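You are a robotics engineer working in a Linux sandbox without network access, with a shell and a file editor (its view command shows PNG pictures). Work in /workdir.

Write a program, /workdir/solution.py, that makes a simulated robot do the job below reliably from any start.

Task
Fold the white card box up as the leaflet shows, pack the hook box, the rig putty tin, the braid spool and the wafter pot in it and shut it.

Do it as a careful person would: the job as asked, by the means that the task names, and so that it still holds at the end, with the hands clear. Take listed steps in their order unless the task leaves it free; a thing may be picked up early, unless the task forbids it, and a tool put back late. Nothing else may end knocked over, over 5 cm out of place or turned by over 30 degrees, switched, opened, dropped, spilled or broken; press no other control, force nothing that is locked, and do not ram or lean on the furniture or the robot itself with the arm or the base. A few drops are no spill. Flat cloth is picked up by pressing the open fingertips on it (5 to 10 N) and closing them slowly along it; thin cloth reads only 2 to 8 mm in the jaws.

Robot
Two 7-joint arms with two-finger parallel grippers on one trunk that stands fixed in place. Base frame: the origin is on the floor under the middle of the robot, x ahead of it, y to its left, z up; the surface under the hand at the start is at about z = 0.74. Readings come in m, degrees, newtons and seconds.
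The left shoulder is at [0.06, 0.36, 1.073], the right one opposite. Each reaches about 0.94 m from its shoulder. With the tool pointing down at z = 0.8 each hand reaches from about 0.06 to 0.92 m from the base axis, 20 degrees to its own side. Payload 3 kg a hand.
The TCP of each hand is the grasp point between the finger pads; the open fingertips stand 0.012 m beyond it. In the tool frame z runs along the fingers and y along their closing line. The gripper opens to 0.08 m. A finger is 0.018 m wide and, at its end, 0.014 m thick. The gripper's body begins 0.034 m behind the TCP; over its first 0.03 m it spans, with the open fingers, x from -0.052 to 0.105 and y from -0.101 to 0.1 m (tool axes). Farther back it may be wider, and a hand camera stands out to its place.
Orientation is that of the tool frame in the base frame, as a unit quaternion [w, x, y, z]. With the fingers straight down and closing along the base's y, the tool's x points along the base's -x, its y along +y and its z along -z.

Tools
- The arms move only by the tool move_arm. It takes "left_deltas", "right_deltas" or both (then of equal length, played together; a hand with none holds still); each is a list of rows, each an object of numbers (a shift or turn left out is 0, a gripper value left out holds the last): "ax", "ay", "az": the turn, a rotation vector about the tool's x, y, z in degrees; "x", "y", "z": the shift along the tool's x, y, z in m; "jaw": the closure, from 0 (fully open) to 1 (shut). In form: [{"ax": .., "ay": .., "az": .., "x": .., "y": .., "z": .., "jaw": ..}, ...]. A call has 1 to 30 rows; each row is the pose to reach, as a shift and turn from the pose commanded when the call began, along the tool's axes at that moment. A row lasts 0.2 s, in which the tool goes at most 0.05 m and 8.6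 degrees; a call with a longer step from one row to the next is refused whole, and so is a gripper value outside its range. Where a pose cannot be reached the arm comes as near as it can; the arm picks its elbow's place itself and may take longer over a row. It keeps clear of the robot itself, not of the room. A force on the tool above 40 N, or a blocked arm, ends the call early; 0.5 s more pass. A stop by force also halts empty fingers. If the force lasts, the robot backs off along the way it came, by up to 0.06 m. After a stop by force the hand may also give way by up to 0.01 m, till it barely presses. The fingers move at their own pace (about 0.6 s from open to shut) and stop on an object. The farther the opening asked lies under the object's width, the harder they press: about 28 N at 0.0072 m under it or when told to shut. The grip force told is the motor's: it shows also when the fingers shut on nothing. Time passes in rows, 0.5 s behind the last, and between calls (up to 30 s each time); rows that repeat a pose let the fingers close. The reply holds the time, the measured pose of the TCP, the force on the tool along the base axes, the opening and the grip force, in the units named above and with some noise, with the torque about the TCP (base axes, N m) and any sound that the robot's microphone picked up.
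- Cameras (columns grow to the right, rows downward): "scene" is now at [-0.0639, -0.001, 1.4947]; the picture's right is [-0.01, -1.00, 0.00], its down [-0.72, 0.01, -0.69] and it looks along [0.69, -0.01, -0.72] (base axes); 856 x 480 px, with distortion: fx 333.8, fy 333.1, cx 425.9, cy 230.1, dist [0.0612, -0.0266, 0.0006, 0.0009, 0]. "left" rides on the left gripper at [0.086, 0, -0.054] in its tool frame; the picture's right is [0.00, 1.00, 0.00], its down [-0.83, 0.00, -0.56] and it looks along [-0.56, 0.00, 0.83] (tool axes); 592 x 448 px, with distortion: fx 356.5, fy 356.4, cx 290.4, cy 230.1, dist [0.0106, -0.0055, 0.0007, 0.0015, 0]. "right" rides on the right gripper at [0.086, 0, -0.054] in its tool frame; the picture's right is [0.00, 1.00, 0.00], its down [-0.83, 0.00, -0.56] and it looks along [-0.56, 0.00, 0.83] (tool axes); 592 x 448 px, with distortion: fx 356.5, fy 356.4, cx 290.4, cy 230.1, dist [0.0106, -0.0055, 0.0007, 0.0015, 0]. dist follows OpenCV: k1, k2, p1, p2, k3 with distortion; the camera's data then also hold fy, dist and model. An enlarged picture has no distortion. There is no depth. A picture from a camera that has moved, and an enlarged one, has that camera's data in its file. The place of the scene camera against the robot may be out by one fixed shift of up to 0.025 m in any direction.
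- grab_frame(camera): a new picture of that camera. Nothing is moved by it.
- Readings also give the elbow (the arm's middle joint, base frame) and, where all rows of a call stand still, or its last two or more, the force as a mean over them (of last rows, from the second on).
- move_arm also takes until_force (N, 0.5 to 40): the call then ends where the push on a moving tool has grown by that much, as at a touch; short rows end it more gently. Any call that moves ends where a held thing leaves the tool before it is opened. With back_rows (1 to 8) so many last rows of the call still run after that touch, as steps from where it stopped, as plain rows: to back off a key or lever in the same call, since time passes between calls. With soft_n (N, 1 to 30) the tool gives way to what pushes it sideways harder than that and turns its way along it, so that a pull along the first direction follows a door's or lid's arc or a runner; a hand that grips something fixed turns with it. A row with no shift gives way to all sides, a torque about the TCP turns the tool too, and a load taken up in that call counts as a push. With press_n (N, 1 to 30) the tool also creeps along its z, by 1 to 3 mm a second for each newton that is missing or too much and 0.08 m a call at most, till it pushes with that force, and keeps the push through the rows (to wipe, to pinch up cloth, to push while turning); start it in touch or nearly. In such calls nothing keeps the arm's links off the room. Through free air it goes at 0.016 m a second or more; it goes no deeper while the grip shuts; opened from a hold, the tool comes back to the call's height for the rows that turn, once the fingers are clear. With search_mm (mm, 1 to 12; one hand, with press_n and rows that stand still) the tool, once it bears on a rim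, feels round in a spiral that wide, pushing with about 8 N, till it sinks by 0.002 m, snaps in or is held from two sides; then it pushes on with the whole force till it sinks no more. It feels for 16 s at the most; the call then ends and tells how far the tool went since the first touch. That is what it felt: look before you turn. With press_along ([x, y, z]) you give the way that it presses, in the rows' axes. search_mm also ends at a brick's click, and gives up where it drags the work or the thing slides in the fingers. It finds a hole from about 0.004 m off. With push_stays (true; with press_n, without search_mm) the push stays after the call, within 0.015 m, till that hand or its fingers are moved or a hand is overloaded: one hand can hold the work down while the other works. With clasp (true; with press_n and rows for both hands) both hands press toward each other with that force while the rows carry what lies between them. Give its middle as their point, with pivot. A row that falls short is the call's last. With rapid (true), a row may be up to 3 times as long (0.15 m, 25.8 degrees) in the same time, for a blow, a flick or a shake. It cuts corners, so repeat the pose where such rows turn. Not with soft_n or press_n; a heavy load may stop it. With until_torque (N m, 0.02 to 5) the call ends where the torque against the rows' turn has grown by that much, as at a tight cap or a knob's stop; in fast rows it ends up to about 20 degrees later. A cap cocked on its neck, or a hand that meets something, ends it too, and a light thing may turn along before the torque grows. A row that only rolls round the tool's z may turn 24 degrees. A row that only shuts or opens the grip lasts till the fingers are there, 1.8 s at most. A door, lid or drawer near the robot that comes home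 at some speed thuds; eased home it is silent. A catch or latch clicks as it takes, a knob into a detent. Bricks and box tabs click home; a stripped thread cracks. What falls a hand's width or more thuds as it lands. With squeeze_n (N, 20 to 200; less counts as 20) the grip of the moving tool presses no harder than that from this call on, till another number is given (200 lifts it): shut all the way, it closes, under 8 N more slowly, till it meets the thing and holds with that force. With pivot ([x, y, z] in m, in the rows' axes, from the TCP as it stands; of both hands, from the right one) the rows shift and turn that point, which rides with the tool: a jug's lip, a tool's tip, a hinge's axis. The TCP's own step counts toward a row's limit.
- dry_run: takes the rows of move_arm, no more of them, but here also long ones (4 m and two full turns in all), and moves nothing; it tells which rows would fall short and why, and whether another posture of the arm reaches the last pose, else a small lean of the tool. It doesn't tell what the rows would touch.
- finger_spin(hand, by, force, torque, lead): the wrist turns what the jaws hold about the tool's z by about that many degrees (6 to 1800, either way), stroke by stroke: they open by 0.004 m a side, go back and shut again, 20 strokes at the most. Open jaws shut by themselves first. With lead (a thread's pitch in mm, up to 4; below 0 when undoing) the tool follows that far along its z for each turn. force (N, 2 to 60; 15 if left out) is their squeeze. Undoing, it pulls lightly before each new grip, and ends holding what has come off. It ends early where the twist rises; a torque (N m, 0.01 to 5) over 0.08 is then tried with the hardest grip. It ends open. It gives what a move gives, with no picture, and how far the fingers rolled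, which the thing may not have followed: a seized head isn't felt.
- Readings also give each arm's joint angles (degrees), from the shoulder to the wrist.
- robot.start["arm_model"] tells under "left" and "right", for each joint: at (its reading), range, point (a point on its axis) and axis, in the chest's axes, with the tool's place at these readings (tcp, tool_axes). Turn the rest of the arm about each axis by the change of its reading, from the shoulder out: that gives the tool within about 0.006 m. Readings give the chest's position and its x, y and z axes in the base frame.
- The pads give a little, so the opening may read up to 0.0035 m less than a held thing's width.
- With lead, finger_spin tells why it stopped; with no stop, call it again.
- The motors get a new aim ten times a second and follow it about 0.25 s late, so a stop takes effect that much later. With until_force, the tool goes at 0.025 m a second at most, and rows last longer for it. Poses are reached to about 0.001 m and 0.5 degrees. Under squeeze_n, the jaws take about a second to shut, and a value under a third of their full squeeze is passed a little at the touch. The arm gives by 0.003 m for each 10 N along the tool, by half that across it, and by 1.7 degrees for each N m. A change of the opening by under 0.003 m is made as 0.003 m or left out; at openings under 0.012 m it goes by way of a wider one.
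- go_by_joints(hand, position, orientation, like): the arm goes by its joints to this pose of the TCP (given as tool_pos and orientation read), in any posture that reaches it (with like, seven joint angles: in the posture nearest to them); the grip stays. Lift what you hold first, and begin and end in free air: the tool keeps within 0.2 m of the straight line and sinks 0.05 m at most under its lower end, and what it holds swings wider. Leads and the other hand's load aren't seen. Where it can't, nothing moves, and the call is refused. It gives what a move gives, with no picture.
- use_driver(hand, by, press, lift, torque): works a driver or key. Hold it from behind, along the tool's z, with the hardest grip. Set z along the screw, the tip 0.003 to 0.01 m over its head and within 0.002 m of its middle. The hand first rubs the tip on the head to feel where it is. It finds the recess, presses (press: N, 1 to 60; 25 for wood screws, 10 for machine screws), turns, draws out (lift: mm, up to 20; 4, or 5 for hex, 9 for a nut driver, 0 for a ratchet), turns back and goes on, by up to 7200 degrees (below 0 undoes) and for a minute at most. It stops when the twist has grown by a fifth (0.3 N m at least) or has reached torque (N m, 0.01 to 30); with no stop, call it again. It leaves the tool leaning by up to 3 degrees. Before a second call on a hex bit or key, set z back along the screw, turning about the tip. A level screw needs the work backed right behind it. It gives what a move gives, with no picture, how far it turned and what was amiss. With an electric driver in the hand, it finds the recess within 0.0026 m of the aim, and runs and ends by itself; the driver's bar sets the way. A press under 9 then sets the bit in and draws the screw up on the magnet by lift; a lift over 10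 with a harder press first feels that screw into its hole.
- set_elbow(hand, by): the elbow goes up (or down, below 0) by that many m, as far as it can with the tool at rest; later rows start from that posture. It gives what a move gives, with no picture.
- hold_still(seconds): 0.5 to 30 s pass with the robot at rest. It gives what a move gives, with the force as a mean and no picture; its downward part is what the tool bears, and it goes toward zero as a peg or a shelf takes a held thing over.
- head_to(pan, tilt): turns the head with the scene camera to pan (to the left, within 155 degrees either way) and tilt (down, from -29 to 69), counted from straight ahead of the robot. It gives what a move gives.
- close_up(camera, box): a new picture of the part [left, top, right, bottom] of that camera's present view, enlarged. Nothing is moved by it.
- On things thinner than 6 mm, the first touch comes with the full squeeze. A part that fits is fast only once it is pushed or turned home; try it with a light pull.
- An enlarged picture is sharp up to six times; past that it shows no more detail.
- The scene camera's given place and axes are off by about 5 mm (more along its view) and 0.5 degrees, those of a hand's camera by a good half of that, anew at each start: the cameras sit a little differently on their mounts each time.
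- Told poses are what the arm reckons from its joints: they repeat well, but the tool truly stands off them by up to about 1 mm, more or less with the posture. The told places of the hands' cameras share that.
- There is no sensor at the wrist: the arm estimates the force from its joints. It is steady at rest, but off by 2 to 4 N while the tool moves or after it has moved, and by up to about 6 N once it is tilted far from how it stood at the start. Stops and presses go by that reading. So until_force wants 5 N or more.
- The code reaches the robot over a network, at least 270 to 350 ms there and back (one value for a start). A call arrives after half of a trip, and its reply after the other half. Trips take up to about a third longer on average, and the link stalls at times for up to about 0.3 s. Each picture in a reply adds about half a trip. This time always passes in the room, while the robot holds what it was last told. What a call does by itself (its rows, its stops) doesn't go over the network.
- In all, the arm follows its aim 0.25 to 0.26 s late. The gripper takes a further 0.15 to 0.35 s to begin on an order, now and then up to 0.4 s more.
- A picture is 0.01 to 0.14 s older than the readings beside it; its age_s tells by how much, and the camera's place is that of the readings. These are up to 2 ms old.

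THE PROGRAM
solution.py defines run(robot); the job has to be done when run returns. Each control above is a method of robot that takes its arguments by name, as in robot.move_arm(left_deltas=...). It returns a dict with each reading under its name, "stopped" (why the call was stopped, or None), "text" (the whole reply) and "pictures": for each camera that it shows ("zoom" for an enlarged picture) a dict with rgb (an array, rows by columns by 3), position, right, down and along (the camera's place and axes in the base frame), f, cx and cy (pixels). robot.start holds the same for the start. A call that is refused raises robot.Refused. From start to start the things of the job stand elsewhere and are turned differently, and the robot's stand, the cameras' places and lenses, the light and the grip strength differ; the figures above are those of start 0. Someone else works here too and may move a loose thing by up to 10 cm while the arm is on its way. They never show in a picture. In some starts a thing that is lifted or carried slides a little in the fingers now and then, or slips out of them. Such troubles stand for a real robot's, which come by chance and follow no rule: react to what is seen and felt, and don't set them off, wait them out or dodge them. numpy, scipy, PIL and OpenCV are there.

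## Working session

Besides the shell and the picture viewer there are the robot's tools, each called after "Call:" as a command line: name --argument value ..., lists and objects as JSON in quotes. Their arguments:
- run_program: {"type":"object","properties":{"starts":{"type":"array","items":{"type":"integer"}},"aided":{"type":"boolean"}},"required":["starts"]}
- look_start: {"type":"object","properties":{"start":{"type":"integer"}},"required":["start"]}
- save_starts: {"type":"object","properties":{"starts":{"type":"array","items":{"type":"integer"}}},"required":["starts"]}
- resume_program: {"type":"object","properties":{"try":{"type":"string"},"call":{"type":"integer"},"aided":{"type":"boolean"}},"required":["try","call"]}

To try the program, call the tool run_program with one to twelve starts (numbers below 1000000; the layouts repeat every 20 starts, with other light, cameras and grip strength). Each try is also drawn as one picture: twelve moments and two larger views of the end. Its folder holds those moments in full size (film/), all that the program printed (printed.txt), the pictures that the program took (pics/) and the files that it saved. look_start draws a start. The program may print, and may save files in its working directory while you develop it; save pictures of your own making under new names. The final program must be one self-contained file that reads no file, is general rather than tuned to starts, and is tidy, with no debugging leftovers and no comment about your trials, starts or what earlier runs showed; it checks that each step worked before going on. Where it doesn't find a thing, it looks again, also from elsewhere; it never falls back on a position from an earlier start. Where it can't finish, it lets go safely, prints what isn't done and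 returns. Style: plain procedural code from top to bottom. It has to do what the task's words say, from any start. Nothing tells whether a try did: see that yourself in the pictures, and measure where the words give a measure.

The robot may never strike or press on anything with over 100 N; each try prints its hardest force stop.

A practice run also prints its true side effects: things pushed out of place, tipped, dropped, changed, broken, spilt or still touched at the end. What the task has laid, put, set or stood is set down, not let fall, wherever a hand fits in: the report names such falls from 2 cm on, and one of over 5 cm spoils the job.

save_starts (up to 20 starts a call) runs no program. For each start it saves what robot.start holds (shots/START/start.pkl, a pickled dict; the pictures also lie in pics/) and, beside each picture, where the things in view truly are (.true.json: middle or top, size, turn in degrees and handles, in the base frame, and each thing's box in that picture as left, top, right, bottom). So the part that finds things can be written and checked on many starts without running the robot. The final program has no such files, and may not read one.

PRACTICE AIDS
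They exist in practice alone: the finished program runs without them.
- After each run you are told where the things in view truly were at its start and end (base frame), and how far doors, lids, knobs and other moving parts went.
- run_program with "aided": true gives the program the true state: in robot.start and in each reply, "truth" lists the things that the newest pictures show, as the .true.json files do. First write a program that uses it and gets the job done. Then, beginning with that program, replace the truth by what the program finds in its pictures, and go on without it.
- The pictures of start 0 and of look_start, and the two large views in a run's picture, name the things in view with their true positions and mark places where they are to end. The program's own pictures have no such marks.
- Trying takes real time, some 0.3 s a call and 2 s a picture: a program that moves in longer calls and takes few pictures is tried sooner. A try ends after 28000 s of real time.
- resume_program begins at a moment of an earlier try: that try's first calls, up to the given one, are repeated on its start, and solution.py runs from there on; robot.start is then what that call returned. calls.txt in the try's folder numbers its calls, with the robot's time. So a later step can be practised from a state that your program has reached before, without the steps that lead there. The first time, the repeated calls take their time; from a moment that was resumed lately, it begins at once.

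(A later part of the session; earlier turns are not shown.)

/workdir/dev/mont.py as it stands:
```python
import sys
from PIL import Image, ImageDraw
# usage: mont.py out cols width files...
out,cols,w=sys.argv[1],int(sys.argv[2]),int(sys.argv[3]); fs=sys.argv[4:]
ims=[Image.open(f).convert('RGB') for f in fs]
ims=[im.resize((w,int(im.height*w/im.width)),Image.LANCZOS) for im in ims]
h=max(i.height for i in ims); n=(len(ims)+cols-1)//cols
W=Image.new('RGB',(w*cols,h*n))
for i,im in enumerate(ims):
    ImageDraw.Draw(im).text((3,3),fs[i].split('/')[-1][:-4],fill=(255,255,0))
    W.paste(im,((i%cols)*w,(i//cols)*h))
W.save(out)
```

Call:
resume_program --try "058_start0" --call 348 --aided true

```text
start 0: the program ran to its end; ended at 889 s after 40 calls; force stops 0; side effects: none; picture: runs/061_start0/film.png
truly, at the start (base frame, m): white card box middle [0.614, 0.031, 0.741], turned 167.0 degrees; hook box middle [0.766, -0.426, 0.749], turned 150.0 degrees; white card box inside top [0.614, 0.029, 0.743], turned 167.0 degrees; rig putty tin middle [0.815, -0.316, 0.749], turned 7.0 degrees; braid spool middle [0.492, 0.287, 0.749], turned -140.0 degrees; wafter pot middle [0.818, 0.241, 0.753], turned 23.0 degrees; white card box right front ear middle [0.521, 0.173, 0.741], turned to -0.0 degrees (shut 90.0, open 0.0); white card box right side middle [0.494, 0.059, 0.741], turned to 0.0 degrees (shut 90.0, open 0.0); white card box wall top middle [0.648, 0.175, 0.741], turned to -0.0 degrees (shut 90.0, open 0.0); white card box front wall middle [0.641, 0.146, 0.741], turned to -0.0 degrees (shut 90.0, open 0.0); white card box inner wall middle [0.655, 0.204, 0.741], turned to -0.0 degrees (shut 90.0, open 0.0); white card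 box left lid wing middle [0.67, -0.223, 0.741], turned to 0.0 degrees (shut 90.0, open 0.0); white card box lid middle [0.561, -0.194, 0.741], turned to 0.0 degrees (shut 90.0, open 0.0); white card box lid flap middle [0.536, -0.3, 0.741], turned to 0.0 degrees (shut 90.0, open 0.0); white card box left back ear middle [0.707, -0.112, 0.741], turned to 0.0 degrees (shut 90.0, open 0.0); white card box back wall middle [0.587, -0.084, 0.741], turned to -0.0 degrees (shut 90.0, open 0.0)
truly, at the end (base frame, m): white card box middle [0.502, 0.008, 0.741], turned -179.0 degrees; hook box middle [0.466, -0.029, 0.752], turned -179.0 degrees; wafter pot middle [0.539, -0.026, 0.756], turned 23.0 degrees; white card box wall top middle [0.501, 0.097, 0.795], turned to 81.7 degrees (shut 90.0, open 0.0); white card box front wall middle [0.501, 0.1, 0.768], turned to 89.5 degrees (shut 90.0, open 0.0); white card box inner wall middle [0.501, 0.093, 0.769], turned to 97.5 degrees (shut 90.0, open 0.0); white card box lid flap middle [0.501, 0.089, 0.766], turned to 86.5 degrees (shut 90.0, open 0.0); white card box right front ear middle [0.434, 0.095, 0.768], turned to 89.6 degrees (shut 90.0, open 0.0); white card box back wall middle [0.504, -0.084, 0.768], turned to 88.7 degrees (shut 90.0, open 0.0); white card box right back ear middle [0.436, -0.081, 0.768], turned to 89.5 degrees (shut 90.0, open 0.0); white card box lid middle [0.502, 0.002, 0.791], turned to 93.5 degrees (shut 90.0, open 0.0); white card box left side middle [0.599, 0.009, 0.768], turned to 89.6 degrees (shut 90.0, open 0.0); white card box left lid wing middle [0.593, 0.006, 0.77], turned to 93.9 degrees (shut 90.0, open 0.0); white card box right side middle [0.406, 0.007, 0.768], turned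 to 89.6 degrees (shut 90.0, open 0.0); white card box right lid wing middle [0.412, 0.003, 0.77], turned to 95.5 degrees (shut 90.0, open 0.0)
truly, parts that move: white card box right front ear turns from 90 (shut) to 0 (open) degrees: -0 at the start, -0 to 89.6 on the way, 89.6 at the end; white card box right side turns from 90 (shut) to 0 (open) degrees: 0 at the start, 0 to 89.6 on the way, 89.6 at the end; white card box wall top turns from 90 (shut) to 0 (open) degrees: -0 at the start, -0 to 81.7 on the way, 81.7 at the end; white card box front wall turns from 90 (shut) to 0 (open) degrees: -0 at the start, -0 to 89.7 on the way, 89.5 at the end; white card box inner wall turns from 90 (shut) to 0 (open) degrees: -0 at the start, -0 to 97.5 on the way, 97.5 at the end; white card box left lid wing turns from 90 (shut) to 0 (open) degrees: 0 at the start, 0 to 93.9 on the way, 93.9 at the end; white card box lid turns from 90 (shut) to 0 (open) degrees: 0 at the start, -1.2 to 93.5 on the way, 93.5 at the end; white card box lid flap turns from 90 (shut) to 0 (open) degrees: 0 at the start, 0 to 122.2 on the way, 86.5 at the end
moved [0. 0.] yaw -0.0
top hold [ -0.6 -89.1  56.6] F [ 1.8  0.1 12. ] llw=94 lid=-1 lf=58 rlw=96
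under t=804 F:[ -0.6 -82.6  62.1] [ 2.   0.6 12.5] o40 L:[  0.  333.   40.3] [-1.7  3.  -0.4] o80 llw=94 lid=-1 lf=73 rlw=96
lid 139 t=814 F:[ -0.6 -82.6  62.1] [ 1.6  0.1 12.2] o40 L:[-1.5 71.9 70.2] [-0.1  3.5 -0.2] o79 bw=90 llw=94 lid=48 lf=64
F off t=816 F:[  -0.1 -167.6   70.7] [ 0.4  1.1 -1. ] o50 L:[-1.2 71.4 70.8] [-0.3  0.9  0. ] o80 bw=90 llw=94 lid=44 rlw=96
lid 160 t=819 F:[   0.1 -167.9   70.9] [ 1.   1.7 -0.8] o50 L:[-1.9 62.3 54.9] [-0.4  2.5  1. ] o80 bw=90 llw=94 lid=66 lf=64
-110 t=824 F:[  -0.2 -117.8   70.1] [ 0.6 -0.  -1.5] o50 L:[-1.8 62.5 54.4] [-0.2  1.7  0. ] o80 bw=90 llw=94 lid=66 lf=64
-100 t=825 F:[  -0.5 -107.8   68.9] [-0.5 -0.5 -1.8] o50 L:[-1.8 62.7 55.1] [0.5 3.1 1.9] o80 bw=90 llw=94 lid=65 lf=72
-90 t=827 F:[ -0.3 -98.   64.8] [ 0.2 -1.  -1.1] o50 L:[-1.5 63.3 56. ] [1.1 3.9 3.2] o80 bw=90 llw=94 lid=64 lf=87
-83 t=828 F:[ -0.3 -91.8  64.5] [ 0.2 -4.1  0.1] o50 L:[-1.9 63.6 56.3] [1.7 6.1 4.5] o80 bw=90 llw=94 lid=64 lf=94
-77 t=830 F:[ -0.8 -86.4  64.1] [ 0.3 -6.8  1.3] o50 L:[-2.  64.9 56.1] [1.4 8.7 3.4] o79 bw=88 llw=94 lid=66 lf=100
lid 164 t=832 F:[ -0.5 -85.5  62.6] [ 0.3 -2.1 -2.7] o50 L:[-1.8 62.7 55.2] [ 1.1  6.4 11. ] o80 bw=90 llw=94 lid=65 lf=108
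lid 167 t=834 F:[ -0.2 -84.5  63.1] [ 1.8 -1.3 -2.3] o50 L:[-2.1 61.5 52.1] [-0.6  3.1  9.6] o80 bw=90 llw=94 lid=69 lf=117
lid 170 t=836 F:[ -0.8 -85.2  63.6] [ 1.1 -2.5 -0.7] o50 L:[-1.8 61.3 47.5] [0.8 3.8 5.9] o80 bw=89 llw=94 lid=77 lf=122
F off t=838 F:[   0.1 -114.8   74.2] [ 0.5  0.6 -1.1] o50 L:[-1.7 60.7 45.5] [0.  1.8 0.1] o80 bw=88 llw=94 lid=80 lf=94
lid 180 t=842 F:[  -0.5 -114.6   73.8] [ 0.9  0.6 -0.9] o50 L:[-1.8 59.6 35.5] [-0.3  1.2  2.6] o80 bw=89 llw=94 lid=91 lf=89
down t=844 F:[  -0.4 -114.6   73.8] [ 0.9  0.6 -0.8] o50 L:[-1.7 59.3 32.7] [0.  0.7 5.6] o80 bw=89 llw=94 lid=93 lf=87
up t=850 F:[  -0.5 -114.6   73.7] [ 0.4  0.4 -0.7] o50 L:[-1.2 59.7 93.9] [-0.5  0.6 -1. ] o80 bw=89 llw=94 lid=94 lf=86
joints L [-0.1 -8.8 -0.5  1.1  8.1 -6.6 -4.9] [ 0.  -1.6 -0.1  0.2  1.4 -1.3 -0.6] None
end t=857 F:[  -2.1 -361.8  148.4] [ 0.2 -0.4 -1. ] o0 L:[  6.  357.3 148. ] [-0.2  1.4 -1.2] o0 bw=89 lid=94 lf=86
end t=888 F:[  -2.1 -362.   148.4] [ 0.4 -0.5 -0.6] o0 L:[  6.  357.3 147.8] [-0.1  1.4 -1. ] o0 bw=89 lid=94 lf=86
moved [ -0.5 -10.2] yaw -0.2
```

```bash
cd /workdir; python3 dev/mont.py /tmp/m.png 3 600 $(ls runs/061_start0/pics/*zoom.png | tail -6)
```

```text
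(no output)
```

View /tmp/m.png

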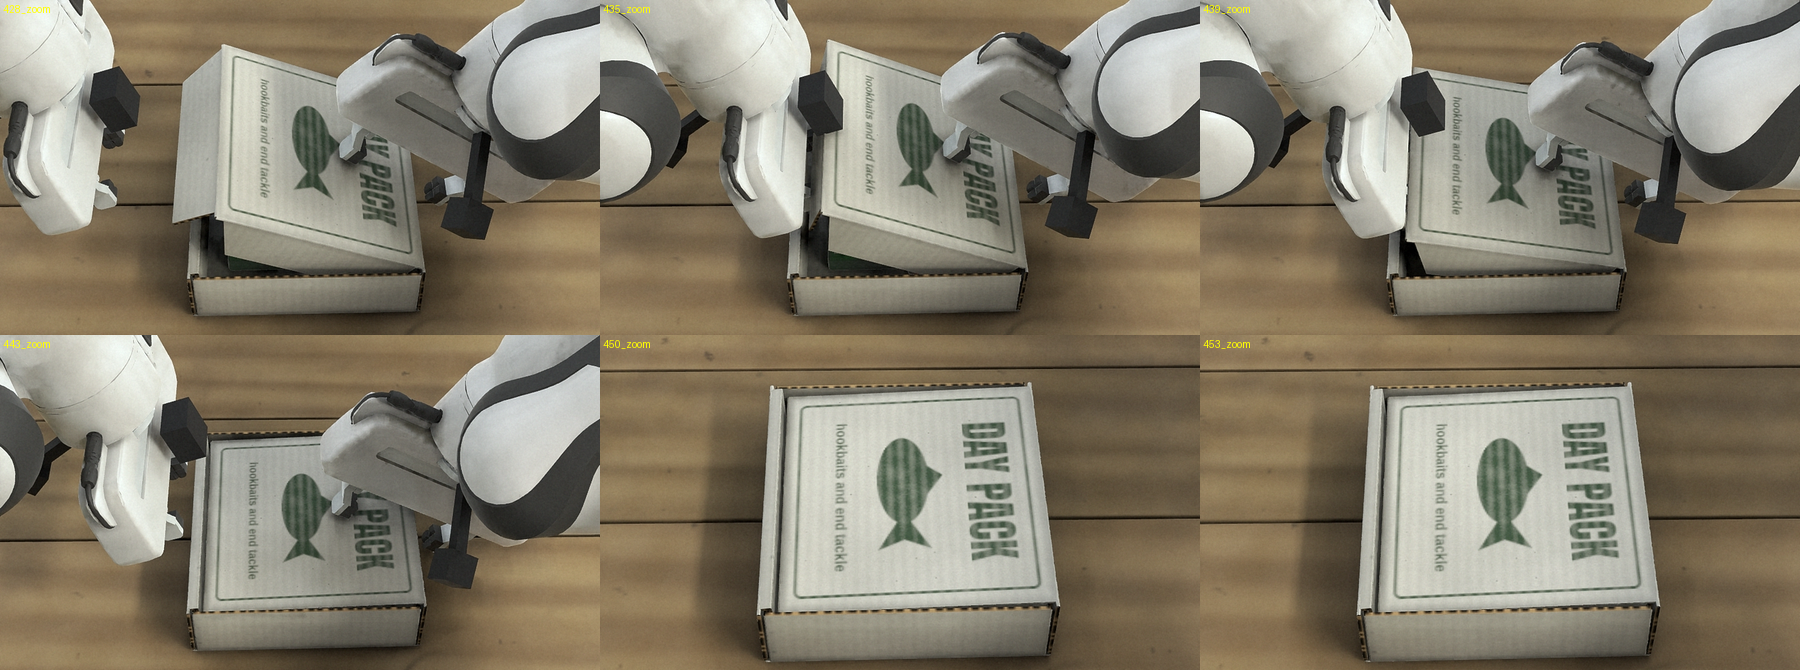

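```bash
cd /workdir; ls; ls dev; wc -l dev/*.py; cat dev/lib.py
```

```text
dev
pics
runs
shots
solution.py
start0
e1.py
e10.py
e11.py
e12.py
e13.py
e14.py
e15.py
e16.py
e17.py
e18.py
e19.py
e2.py
e20.py
e21.py
e22.py
e23.py
e24.py
e25.py
e26.py
e27.py
e28.py
e29.py
e3.py
e30.py
e31.py
e32.py
e4.py
e5.py
e6.py
e7.py
e8.py
e9.py
fake.py
kin.py
lib.py
mk.sh
mont.py
ortho.py
orthoall.py
   13 dev/e1.py
   30 dev/e10.py
   12 dev/e11.py
   18 dev/e12.py
   11 dev/e13.py
   18 dev/e14.py
   23 dev/e15.py
    6 dev/e16.py
   15 dev/e17.py
   12 dev/e18.py
   15 dev/e19.py
   24 dev/e2.py
   23 dev/e20.py
   11 dev/e21.py
    9 dev/e22.py
   15 dev/e23.py
    8 dev/e24.py
    7 dev/e25.py
   11 dev/e26.py
   17 dev/e27.py
    9 dev/e28.py
   15 dev/e29.py
   16 dev/e3.py
    5 dev/e30.py
   16 dev/e31.py
   15 dev/e32.py
   22 dev/e4.py
   24 dev/e5.py
   26 dev/e6.py
   24 dev/e7.py
   27 dev/e8.py
   37 dev/e9.py
   38 dev/fake.py
   52 dev/kin.py
  324 dev/lib.py
   12 dev/mont.py
    9 dev/ortho.py
   17 dev/orthoall.py
  986 total
import numpy as np, cv2
from scipy.spatial.transform import Rotation as Rot
np.set_printoptions(precision=1,suppress=True,linewidth=160)
S={}
class Stop(Exception): pass
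def run(robot):
    try: main(robot)
    except Stop: zoom(); sh('STOP')
U,V,Z=np.eye(3)
def q2R(q): return Rot.from_quat([q[1],q[2],q[3],q[0]]).as_matrix()
def rot(axis,deg):
    a=np.array(axis,float); return Rot.from_rotvec(a/np.linalg.norm(a)*np.radians(deg)).as_matrix()
def meas(r,h): return np.array(r[h+'_tool_pos']),q2R(r[h+'_orientation'])
def init(robot):
    S['robot']=robot; S['r']=robot.hold_still(seconds=0.5)
    for h in('left','right'): S[h]=meas(S['r'],h)
    S['truth']={}; S['scam']=snap('scene')['pictures']['scene']; S['now']={}
    locate()
def note(r):
    if 'truth' in r:
        S['now']={t['name'].replace('white card box ',''):t for t in r['truth']}; S['truth'].update(S['now'])
def short(n): return ''.join(w[0] for w in n.split()) if ' ' in n else n
HIDE=set()
def angles(): return " ".join(f"{short(n)}={t[chr(110)+chr(111)+chr(119)]:.0f}" for n,t in sorted(S["now"].items()) if "now" in t and abs(t["now"])>0.9 and short(n) not in HIDE)
def ang(n): return S['truth'][n]['now']
def dense(start,way,step=0.03,turn=7):
    out=[];p0,R0=start
    for w in way:
        p,R=np.array(w[0],float),w[1]; j=w[2] if len(w)>2 else None
        rv=Rot.from_matrix(R0.T@R).as_rotvec()
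        n=max(1,int(np.ceil(max(np.linalg.norm(p-p0)/step,np.degrees(np.linalg.norm(rv))/turn)-1e-6)))
        for k in range(1,n+1): out.append((p0+(p-p0)*k/n,R0@Rot.from_rotvec(rv*k/n).as_matrix(),j))
        p0,R0=p,R
    return out
def rows(h,seq):
    p0,R0=S[h]; out=[]
    for p,R,j in seq:
        d=R0.T@(p-p0); a=np.degrees(Rot.from_matrix(R0.T@R).as_rotvec())
        row=dict(x=float(d[0]),y=float(d[1]),z=float(d[2]),ax=float(a[0]),ay=float(a[1]),az=float(a[2]))
        if j is not None: row['jaw']=float(j)
        out.append(row)
    return out
def H(h): return S.get('hands',{}).get(h,h)
def move(F=None,L=None,step=30,turn=8,**kw):
    seqs={H(h):dense(S[H(h)],w,step/1000,turn) for h,w in(('F',F),('L',L)) if w}
    n=max(len(s) for s in seqs.values())
    for s in seqs.values(): s+= [s[-1]]*(n-len(s))
    for i in range(0,n,30):
        r=S['robot'].move_arm(**{h+'_deltas':rows(h,s[i:i+30]) for h,s in seqs.items()},**kw)
        S['r']=r; note(r)
        for h,s in seqs.items():
            S[h]=s[i:i+30][-1][:2]
            if r['stopped'] or np.linalg.norm(meas(r,h)[0]-S[h][0])>0.02:
                print('RESYNC',h,(meas(r,h)[0]-S[h][0])*1000,r['stopped'],[l[:250] for l in r['text'].split('\n') if 'reach' in l]); S[h]=meas(r,h); raise Stop
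        for l in r['text'].split('\n'):
            if not l.startswith(('time','left_','right_','left joints','right joints','chest','head','stops so far')): print('TEXT',l[:300])
        if r['stopped']: break
    return r
def go(h,way,**kw): return move(**{h:way},**kw)
def snap(cam):
    r=S['robot'].grab_frame(camera=H(cam)); note(r); return r
def W(p): return S['c']+S['B']@np.array(p,float)/1000
def inbox(p): return S['B'].T@(np.array(p)-S['c'])*1000
def ori(x,lean=None,deg=0):
    x=np.array(x,float); x/=np.linalg.norm(x); M=np.stack([x,np.cross(-Z,x),-Z],1)
    return rot(np.cross(Z,lean),deg)@M if deg else M
def at(p,M,off=(0,0,12),jaw=None):
    R=S['B']@M; return (W(p)-R@np.array(off)/1000,R@np.diag([1,np.linalg.det(S['B']),1]),jaw)
def tip(h,off=(0,0,12)):
    p,R=meas(S['r'],H(h)); return inbox(p+R@np.diag([1,np.linalg.det(S['B']),1])@np.array(off)/1000)
def force(h): return S['B'].T@np.array(S['r'][H(h)+'_wrist_force'])
def sh(tag):
    print(tag,'t=%.0f'%S['r']['time'],*[f"{h}:{tip(h)} {force(h)} o{S['r'][H(h)+'_opening']*1000:.0f}" for h in'FL'],angles())
def s1(tag,h,off=(0,0,12)): print(tag,tip(h,off),'F',force(h),angles())
def zoom(p=(0,40,20),w=0.5):
    c=S['scam']; d=W(p)-c['position']; z=d@c['along']
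    x=c['f']*(d@c['right'])/z+c['cx']; y=c['f']*(d@c['down'])/z+c['cy']; s=w/z*c['f']/2
    r=S['robot'].close_up(camera='scene',box=[int(x-s),int(y-s*.56),int(x+s),int(y+s*.56)]); note(r); return r
def setframe(c,v):
    v=np.array([v[0],v[1],0]); v/=np.linalg.norm(v); u=np.cross(v,Z); u*=-np.sign(u[0])
    S['c']=np.array([c[0],c[1],0.74]); S['B']=np.stack([u,v,Z],1)
    S['hands']=dict(F='left',L='right') if v[1]<0 else dict(F='right',L='left')
def locate():
    T=S['now'] or S['truth']; b=S['truth']['white card box']; a=np.radians(b['yaw'])
    P=[(0,0)]; Q=[b['centre'][:2]]
    for n,p in(('left side',(-96.5,0)),('right side',(96.5,0)),('front wall',(0,-91.5)),('back wall',(0,91.5))):
        if n in T: P.append(p); Q.append(T[n]['pivot'][:2])
    if 'back wall' in T and T['back wall']['now']<2:
        for n,p in(('lid',(0,144.6)),('lid flap',(0,317.5))):
            if n in T: P.append(p); Q.append(T[n]['pivot'][:2])
    P=np.array(P)/1000; Q=np.array(Q); p=P-P.mean(0); q=Q-Q.mean(0)
    a=np.arctan2((p[:,0]*q[:,1]-p[:,1]*q[:,0]).sum()+0.004*np.sin(a),(p*q).sum()+0.004*np.cos(a))
    R=rot(Z,np.degrees(a))[:2,:2]; c=Q.mean(0)-R@P.mean(0)
    if 'c' in S: print('moved',inbox([*c,0.74])[:2],'yaw %.1f'%np.degrees(np.arcsin(S['B'][:2,0]@R[:,1])))
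    setframe(c,R[:,1])
def cs(d): return np.cos(np.radians(d)),np.sin(np.radians(d))
def yaw_of(R): return np.degrees(np.arctan2(-R[1,0],-R[0,0]))
def travel(F=None,L=None,z=110):
    """up, across (turning the way the wrist allows), down to the pose"""
    ways={}
    for h,w in(('F',F),('L',L)):
        if not w: continue
        p0,R0=S[H(h)]; p1,R1=w[:2]; lo=-295 if H(h)=='left' else -65
        y0,y1=[(yaw_of(R)-lo)%360 for R in(R0,R1)]
        top=0.752+z/1000; a=np.array([*p0[:2],max(p0[2],top)]); b=np.array([*p1[:2],max(p1[2],top)])
        mid=rot(Z,yaw_of(R0)+(y1-y0)/2)@np.diag([-1.,1,-1])
        ways[h]=[[(a,R0)],[((a+b)/2,mid,w[2]),(b,R1,w[2])] if abs(y1-y0)>100 else [(b,R1,w[2])],[w]]
    for k in range(3): move(**{h:w[k] for h,w in ways.items()},step=40 if k<2 else 10)
def drag(x,y):
    M=ori(U); pf,pl=np.array([0,-40,0]),np.array([0,240,0])
    travel(F=at(pf+10*Z,M,jaw=1),L=at(pl+10*Z,M,jaw=1))
    move(F=[at(pf-1*Z,M)],L=[at(pl-1*Z,M)],step=4)
    c0,v0=S['c'].copy(),S['B'][:,1].copy(); c1=np.array([x,y*-np.sign(v0[1]),0.74]); v1=V*np.sign(v0[1])
    f,l=[],[]
    for t in np.linspace(0,1,21)[1:]:
        setframe(c0+(c1-c0)*t,v0+(v1-v0)*t); f.append(at(pf-1*Z,M)); l.append(at(pl-1*Z,M))
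    move(F=f,L=l); move(F=[at(pf+30*Z,M)],L=[at(pl+30*Z,M)])
def low(M,e=None,half=13.3):
    """the lowest corner of the fingertips, on the face that looks against e"""
    x=-8.6*np.sign(M[2,0]) if abs(M[2,0])>0.01 else 0
    return np.array([x,0 if e is None else -half*np.sign(M[:,1]@e),12])
def down(h,p):
    d=inbox([0.06,0.36 if H(h)=='left' else -0.36,0.74])-p; d[2]=0
    return 0.4*d/np.linalg.norm(d)-Z
def hold(h,p,cam,jaw=0,depth=9,z=110,lean=0):
    M=ori(cam,cam,lean); p=np.array([p[0],p[1],3.]); off=low(M)
    travel(**{h:at(p+8*Z,M,off,jaw=jaw)},z=z); go(h,[at(p,M,off),at(p+depth*down(h,p),M,off)],step=3); s1('hold',h,off)
def lift(h,d=25):
    p,R=S[H(h)]; go(h,[(p+Z*d/1000,R)])
def outer(e,cam,lean=15,w=14):
    M=ori(cam,cam,lean); return M,low(M,e,13.3+w/2)
def bite(h,hp,e,L,cam,a,b,pre=8,lean=15,dth=6):
    M,off=outer(e,cam,lean); hp=np.array([hp[0],hp[1],0.]); zb=-0.5 if a==0 else 1.5; c0,s0=cs(a)
    if a==0:
        way=[at(hp+e*(L+5)+z*Z,M,off) for z in(3,1.8,0.9,0.2,zb)]
        way+=[at(hp+e*(L-d)+zb*Z,M,off) for d in np.arange(-3.7,pre,1.3)]
    else: way=[at(hp+e*(L*c0-d)+zb*Z,M,off) for d in(-8,-4,0,pre/2)]
    way+=[at(hp+e*(L*c0-pre)+zb*Z,M,off)]
    for th in np.linspace(a,b,int(round((b-a)/dth))+1)[1:]:
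        c,s=cs(th); way.append(at(hp+e*(L*c-pre+th*0.05)+(L*(s-s0)+zb)*Z,M,off))
    way+=[at(hp+e*(L*c)+(L*(s-s0)-5)*Z,M,off),at(hp+e*(L+8)+4*Z,M,off)]
    go(h,way,step=12); s1(' bite',h,off)
def crack(h,hp,e,L,cam,pre=7,lean=15,z=110):
    M,off=outer(e,cam,lean)
    travel(**{h:at(np.array([hp[0],hp[1],6])+e*(L+7),M,off,jaw(14))},z=z)
    bite(h,hp,e,L,cam,0,30,pre,lean); bite(h,hp,e,L,cam,6,54,pre,lean)
def bend_pt(hp,e,L,th):
    c,s=cs(th); r=L-8-5*min(th/45,1)
    return np.array([hp[0],hp[1],1.5])+e*(r*c+1.5*s)+Z*(r*s-1.5*c*(th>90))
def bend(h,hp,e,L,cam,a,b,lean=15):
    M,off=outer(e,cam,lean)
    go(h,[at(bend_pt(hp,e,L,th),M,off) for th in np.linspace(a,b,int(abs(b-a)/5)+2)],step=5); s1(' bend %.0f'%b,h,off)

def park(*hs):
    w={h:(np.array([0.5,0.36 if H(h)=='left' else -0.36,0.90]),rot(Z,-90 if H(h)=='left' else 90)@np.diag([-1.,1,-1]),1) for h in hs}
    travel(**w)
    for h in hs:
        d=np.array(S['r'][H(h)+'_joint angles'])-HOME
        if np.abs(d).max()>6:
            q=Rot.from_matrix(w[h][1]).as_quat()
            S['r']=r=S['robot'].go_by_joints(hand=H(h),position=w[h][0].tolist(),orientation=[q[3],*q[:3]],like=HOME)
            print('joints',h,d,np.array(r[H(h)+'_joint angles'])-HOME,r['stopped']); S[H(h)]=w[h][:2]
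HOME=[-92.2,41.8,88.7,144.1,-57.5,52.2,-50.1]
def name(su,what):
    """truth name of the part on the side su (+1 = toward the robot)"""
    return ('right ' if su*np.linalg.det(S['B'])*SIGN>0 else 'left ')+what
SIGN=1
def side(su,peak=167):
    e=U*su
    hold('L',(-35*su,70),-e,depth=9,lean=0 if su>0 else -8)
    crack('F',(96.5*su,-10),e,53,-V)
    M,off=outer(e,-V); hp=(92.5*su,-75)
    go('F',[at((160*su,-75,4),M,off)])
    bend('F',hp,e,53,-V,0,peak-7); wait(6); bend('F',hp,e,53,-V,peak-7,50)
def wait(t): S['r']=S['robot'].hold_still(seconds=t); note(S['r'])
def jaw(w): return 1-w/80
def ear(h,su,sv,peak=144,z=30,r=44):
    hp=np.array([su*97.5,sv*88.2,z])
    def pt(th,j=None,du=0):
        c,s=cs(th); d=V*sv*c-U*su*s
        return at(hp+d*r+U*su*du,ori(d),jaw=j)
    travel(**{h:pt(0,jaw(40),4)},z=80)
    go(h,[pt(0,1,2),pt(0,1),pt(0,1),pt(0,1),pt(0,1)]); s1('pinch',h)
    go(h,[pt(t) for t in np.linspace(0,peak,20)[1:]]); wait(5); s1('ear',h)
    go(h,[pt(t) for t in np.linspace(peak,peak*0.6,9)[1:]]+[pt(peak*0.6,jaw(30))]*4); lift(h,45); s1(' rel',h)

ROLL=((-106,20),(-98.5,38.6),(-88,55.6),(-74.4,70.5),(-58.6,82),(-41,90),(-22,94),(-3,94),(20,89),(36,78),(46,62),(51,50),(52,40),(50,30),(48,22))
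def front_up():
    hold('L',(0,35),V,depth=8,lean=15)
    e=-V; hp=np.array([0,-91.5,0]); L=112; M,off=outer(e,U,0); pre=8
    travel(F=at(hp+e*(L+7)+6*Z,M,off,jaw(14))); zoom((0,-180,0),0.25); locate()
    go('F',[at(hp+e*(L+5)-0.5*Z,M,off),at(hp+e*(L-pre)-0.5*Z,M,off)],step=1.3); s1('in','F',off)
    go('F',[at(hp+e*(L*cs(th)[0]-pre)+(L*cs(th)[1]-0.5)*Z,M,off) for th in range(3,46,3)],step=7); s1('top','F',off)
    wait(3)
    go('F',[at(hp+e*90+55*Z,M,off),at(hp+e*120+20*Z,M,off)],step=8); s1('rel','F',off)
    go('F',[at((0,-91.5+v,z),M,off) for v,z in ROLL[:8]],step=6); wait(5); s1('up','F',off)
    go('F',[at((0,-91.5+v,z),M,off) for v,z in ROLL[7:2:-1]+((-110,70),)],step=12); s1('rel','F',off)
def slide(x,y,h='L',p=(0,200),cam=U):
    M=ori(cam); q=np.array([*p,3.-7])
    travel(**{h:at(q+15*Z,M,jaw=0)}); go(h,[at(q,M)],step=3); s1('press',h)
    c0,v0=S['c'].copy(),S['B'][:,1].copy(); c1=np.array([x,y*-np.sign(v0[1]),0.74]); v1=V*np.sign(v0[1]); w=[]
    for t in np.linspace(0,1,int(np.linalg.norm(c1-c0)/0.008)+4)[1:]:
        setframe(c0+(c1-c0)*t,v0+(v1-v0)*t); w.append(at(q,M))
    go(h,w+w[-1:]*3); s1('slid',h); go(h,[at(q+30*Z,M)])
def bend2(h,hp,e,L,cam,a,b,lean=15,w=70):
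    M,off=outer(e,cam,lean,w)
    go(h,[at(bend_pt(hp,e,L,th),M,off) for th in np.linspace(a,b,int(abs(b-a)/5)+2)],step=5); s1(' bend %.0f'%b,h,off)
def tow(x,y):
    M=ori(U); q=np.array([0,-88,30.])
    travel(F=at(q+35*Z,M,jaw=jaw(44))); go('F',[at(q,M)],step=8); go('F',[at(q,M,jaw=1)]*6); sh('pinched')
    c0,v0=S['c'].copy(),S['B'][:,1].copy(); c1=np.array([x,y*-np.sign(v0[1]),0.74]); v1=V*np.sign(v0[1]); w=[]
    for t in np.linspace(0,1,int(np.linalg.norm(c1-c0)/0.015)+4)[1:]:
        setframe(c0+(c1-c0)*t,v0+(v1-v0)*t); w.append(at(q,M))
    go('F',w+w[-1:]*2+[at(q,M,jaw=jaw(44))]*5+[at(q+45*Z,M)])
def fold(h,hp,hp2,e,L,cam,lean,peak,w=70):
    crack(h,hp,e,L,cam,lean=lean,z=80)
    M,off=outer(e,cam,lean,14); hp2=np.array([*hp2,0.])
    go(h,[at(hp2+e*(L+10)+5*Z,M,off)])
    ths=np.linspace(0,90,20); way=[]
    for th in ths:
        k=np.interp(th,(40,90),(14,w)); M,off=outer(e,cam,lean,k); way.append(at(bend_pt(hp2,e,L,th),M,off,jaw(k)))
    go(h,way); s1(' 90',h,off)
    bend2(h,hp2,e,L,cam,90,peak,lean,w); wait(6); sh('held'); zoom((0,230,20),0.4); bend2(h,hp2,e,L,cam,peak,70,lean,w)
    park('F','L'); zoom((0,120,20),0.55); locate(); sh('done')
def backstop(gap=0):
    M=ori(-V,-V,20); off=(-8.6,0,12)
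    travel(F=at((0,-93-15,13),M,off,jaw=0),z=90); go('F',[at((0,-93-gap,13),M,off)],step=4); s1('stop','F',off)
def lid_lift(top=50,alpha=98):
    hinge=np.array([0,91.5,1.5]); M0=ori(U,-V,alpha-90); d=-M0[:,2]
    def P(b,j=None,r=17,short=0):
        R=rot(U,b); return at(hinge+R@(V*(226-short)+d*r),R@M0,jaw=j)
    travel(L=P(0,jaw(44),60),z=90); go('L',[P(0)],step=8); go('L',[P(0,1)]*6); sh('flap')
    for a,b in((0,20),(20,top)):
        go('L',[P(t,short=min(t/4,4)) for t in np.linspace(a,b,11)[1:]]); sh(b)
    wait(4); rest=top*0.55
    go('L',[P(t,short=2) for t in np.linspace(top,rest,8)[1:]]+[P(rest,jaw(44))]*5+[P(rest,r=70)]); sh('rel')
def lid_pt(beta,j=None,out=0,inset=25,w=None):
    lean=np.interp(beta,(90,170),(40,10)); c,s=cs(beta); b=min(beta,90)
    A=np.array([0,91.5+53.1*cs(b)[0],1.5+53.1*cs(b)[1]]); n=np.array([0,s,-c]); d=np.array([0,c,s])
    return at(A+d*(173-inset)+n*(out+1.5+8.6*abs(cs(lean-180+beta)[1])),ori(V,V,lean),jaw=j)
def lid_push(a,b,dt=3): go('L',[lid_pt(t) for t in np.linspace(a,b,int(abs(b-a)/dt)+2)]); sh('lid %d'%b)
def grip_side(su=-1,v=-20,press=4,lean=12):
    M=ori(-V,-V,lean); q=np.array([97*su,v,32.])
    travel(F=at(q+35*Z,M,jaw=jaw(44)),z=90); go('F',[at(q,M)],step=8); go('F',[at(q,M,jaw=1)]*6+[at(q-press*Z,M)]*3); sh('side held'); return q,M
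def let_side(q,M): go('F',[at(q,M)]+[at(q,M,jaw=jaw(40))]*5+[at(q+45*Z,M)])
def tow(x,y):
    q,M=grip_side(press=0)
    c0,v0=S['c'].copy(),S['B'][:,1].copy(); c1=np.array([x,y*-np.sign(v0[1]),0.74]); v1=V*np.sign(v0[1]); w=[]
    for t in np.linspace(0,1,int(np.linalg.norm(c1-c0)/0.015)+4)[1:]:
        setframe(c0+(c1-c0)*t,v0+(v1-v0)*t); w.append(at(q,M))
    go('F',w+w[-1:]*2); let_side(q,M)
def lid_lift(top=55,alpha=98):
    hinge=np.array([0,91.5,1.5]); M0=ori(U,-V,alpha-90); d=-M0[:,2]
    def P(b,j=None,r=17,short=0):
        R=rot(U,b); return at(hinge+R@(V*(226-short)+d*r),R@M0,jaw=j)
    travel(L=P(0,jaw(44),60),z=90); go('L',[P(0)],step=8); go('L',[P(0,1)]*6); sh('flap')
    for a,b in((0,20),(20,top)):
        go('L',[P(t,short=-min(t/4,1)) for t in np.linspace(a,b,11)[1:]]); sh(b)
    print(S['r'][H('L')+'_joint angles'])
    wait(4); rest=top*0.55
    go('L',[P(t) for t in np.linspace(top,rest,8)[1:]]+[P(rest,jaw(44))]*5+[P(rest,r=70)]); sh('rel'); print(S['r'][H('L')+'_joint angles'])
def lid_pt(beta,j=None,out=0,inset=None,w=None):
    lean=np.interp(beta,(12,35,90,170),(25,40,40,10)); c,s=cs(beta); b=min(beta,90)
    if inset is None: inset=np.interp(beta,(20,60),(8,22))
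    A=np.array([0,91.5+53.1*cs(b)[0],1.5+53.1*cs(b)[1]]); n=np.array([0,s,-c]); d=np.array([0,c,s])
    return at(A+d*(173-inset)+n*(out+1.5+8.6*abs(cs(lean-180+beta)[1])),ori(V,V,lean),jaw=j)
def lid_pt(beta,j=None,out=0,inset=None,w=None):
    lean=np.interp(beta,(6,30,90,170),(24,40,40,10)); c,s=cs(beta); b=min(beta,90)
    if inset is None: inset=np.interp(beta,(20,60),(10,22))
    A=np.array([0,91.5+53.1*cs(b)[0],1.5+53.1*cs(b)[1]]); n=np.array([0,s,-c]); d=np.array([0,c,s])
    return at(A+d*(173-inset)+n*(out+1.5+8.6*abs(cs(lean-180+beta)[1])),ori(V,V,lean),jaw=j)
def top_hold(v=-90,depth=4,lean=30,w=40):
    M=ori(-V,-V,lean); off=low(M); p=np.array([0,v,56.])
    travel(F=at(p+12*Z,M,off,jaw=jaw(w)),z=110); go('F',[at(p+2*Z,M,off),at(p-depth*Z,M,off)],step=3); s1('top hold','F',off)
def lid_lift(top=85,alpha=68):
    hinge=np.array([0,91.5,1.5]); M0=ori(U,V,90-alpha); d=-M0[:,2]
    def P(b,j=None,r=21,short=0):
        R=rot(U,b); return at(hinge+R@(V*(226-short)+d*r),R@M0,jaw=j)
    travel(L=P(0,jaw(40),60),z=90); go('L',[P(0)],step=8); go('L',[P(0,1)]*6); sh('flap')
    for a,b in((0,20),(20,55),(55,top)):
        go('L',[P(t,short=min(t/10,1)) for t in np.linspace(a,b,11)[1:]]); sh(b)
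    print(S['r'][H('L')+'_joint angles'])
    wait(4); rest=top*0.4
    go('L',[P(t) for t in np.linspace(top,rest,10)[1:]]+[P(rest,jaw(40))]*5+[P(rest,r=70)]); sh('rel')
def square(beta,r,j=None,out=0):
    c,s=cs(beta); b=min(beta,90); A=np.array([0,91.5+53.1*cs(b)[0],1.5+53.1*cs(b)[1]]); n=np.array([0,s,-c]); d=np.array([0,c,s])
    P=A+d*r+n*(1.5+out)
    g=min(np.interp(beta,(15,35),(35,45)),np.degrees(np.arccos(np.clip((93.5-P[1])/80,-1,1))))
    M=ori(U,V,g); k=-np.sign(M[1,1])
    return at(P,M,min(((0,k*40,12),(0,k*53.3,12)),key=lambda o:n@M@o),j)
def reach(beta): return np.interp(beta,(45,100,135),(158,150,66))
def sweep(a,b,dt=3): go('L',[square(t,reach(t)) for t in np.linspace(a,b,int(abs(b-a)/dt)+2)]); sh('lid %d'%b)
def tuck_pt(beta,alpha,j=None,h=30):
    c,s=cs(beta); c2,s2=cs(beta+alpha); M=ori(-V,-V,40)
    return at((0,91.5+173*c+h*c2+1.5*s2,54.6+173*s+h*s2-1.5*c2),M,(-8.6,0,12),j)
def tuck_pt(beta,h,dv=0,j=None):
    c,s=cs(beta); M=ori(-V,-V,10)
    return at((0,90+173*c+0.18*h+dv,max(54.6+173*s-h,61)),M,(-8.6,0,12),j)
def pack(name,u,v):
    t=S['truth'][name]; p=inbox(t['centre']); p[2]=7; w=t['size'][0]*1000
    h='F' if p[1]<0 else 'L'; out=-V if h=='F' else V
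    cam=out
    if t['size'][0]!=t['size'][1]:
        a=np.radians(t['yaw']); cam=S['B'].T@np.array([-np.sin(a),np.cos(a),0]); cam*=np.sign(cam@(out+0.5*U))
    M=ori(cam); z=70 if h=='F' else 185
    travel(**{h:at(p+25*Z,M,jaw=0)},z=z); go(h,[at(p,M)],step=6); go(h,[at(p,M,jaw=1)]*6); sh('grip '+name)
    M=ori(out); q=np.array([u,v,12.])
    travel(**{h:at(q+60*Z,M,jaw=1)},z=z); go(h,[at(q+12*Z,M)],step=8); go(h,[at(q,M)]+[at(q,M)]*2,step=3); sh('down')
    go(h,[at(q,M,jaw=jaw(w+5))]*5); sh('open'); go(h,[at(q+60*Z,M)],step=10); lift(h,z-60); zoom((0,0,20),0.4)
    print(name,inbox(S['truth'][name]['centre']))
def tuck_pt(beta,dv=0,h=42,j=None,lean=35):
    c,s=cs(beta); M=ori(-V,-V,lean)
    return at((0,90+173*c+dv,max(54.6+173*s-h,69)),M,(-8.6,0,12),j)
def lid_pt(beta,j=None,out=0):
    lean=np.interp(beta,(15,30),(32,42)); c,s=cs(beta); b=min(beta,90); M=ori(V,V,lean)
    r=np.interp(beta,(20,60,100,135),(163,151,151,138))
    A=np.array([0,91.5+53.1*cs(b)[0],1.5+53.1*cs(b)[1]]); n=np.array([0,s,-c]); d=np.array([0,c,s])
    return at(A+d*r+n*(out+1.5),M,min(((8.6,0,12),(-8.6,0,12)),key=lambda o:n@M@o),j)
def tuck_pt(beta,alpha,h,j=None,lean=40):
    c,s=cs(beta); c2,s2=cs(beta+alpha); M=ori(-V,-V,lean); z=54.6+173*s
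    if s2<0: h=min(h,(z-69)/-s2)
    return at((0,91.5+173*c+h*c2+1.5*s2,z+h*s2-1.5*c2),M,(-8.6,0,12),j)
def inside(beta,v=-74): return 270-beta-np.degrees(np.arcsin((91.5+173*cs(beta)[0]-v)/45))
def face(v,z,j=None,lean=20): return at((0,v,z),ori(-V,-V,lean),(-8.6,0,12),j)
```

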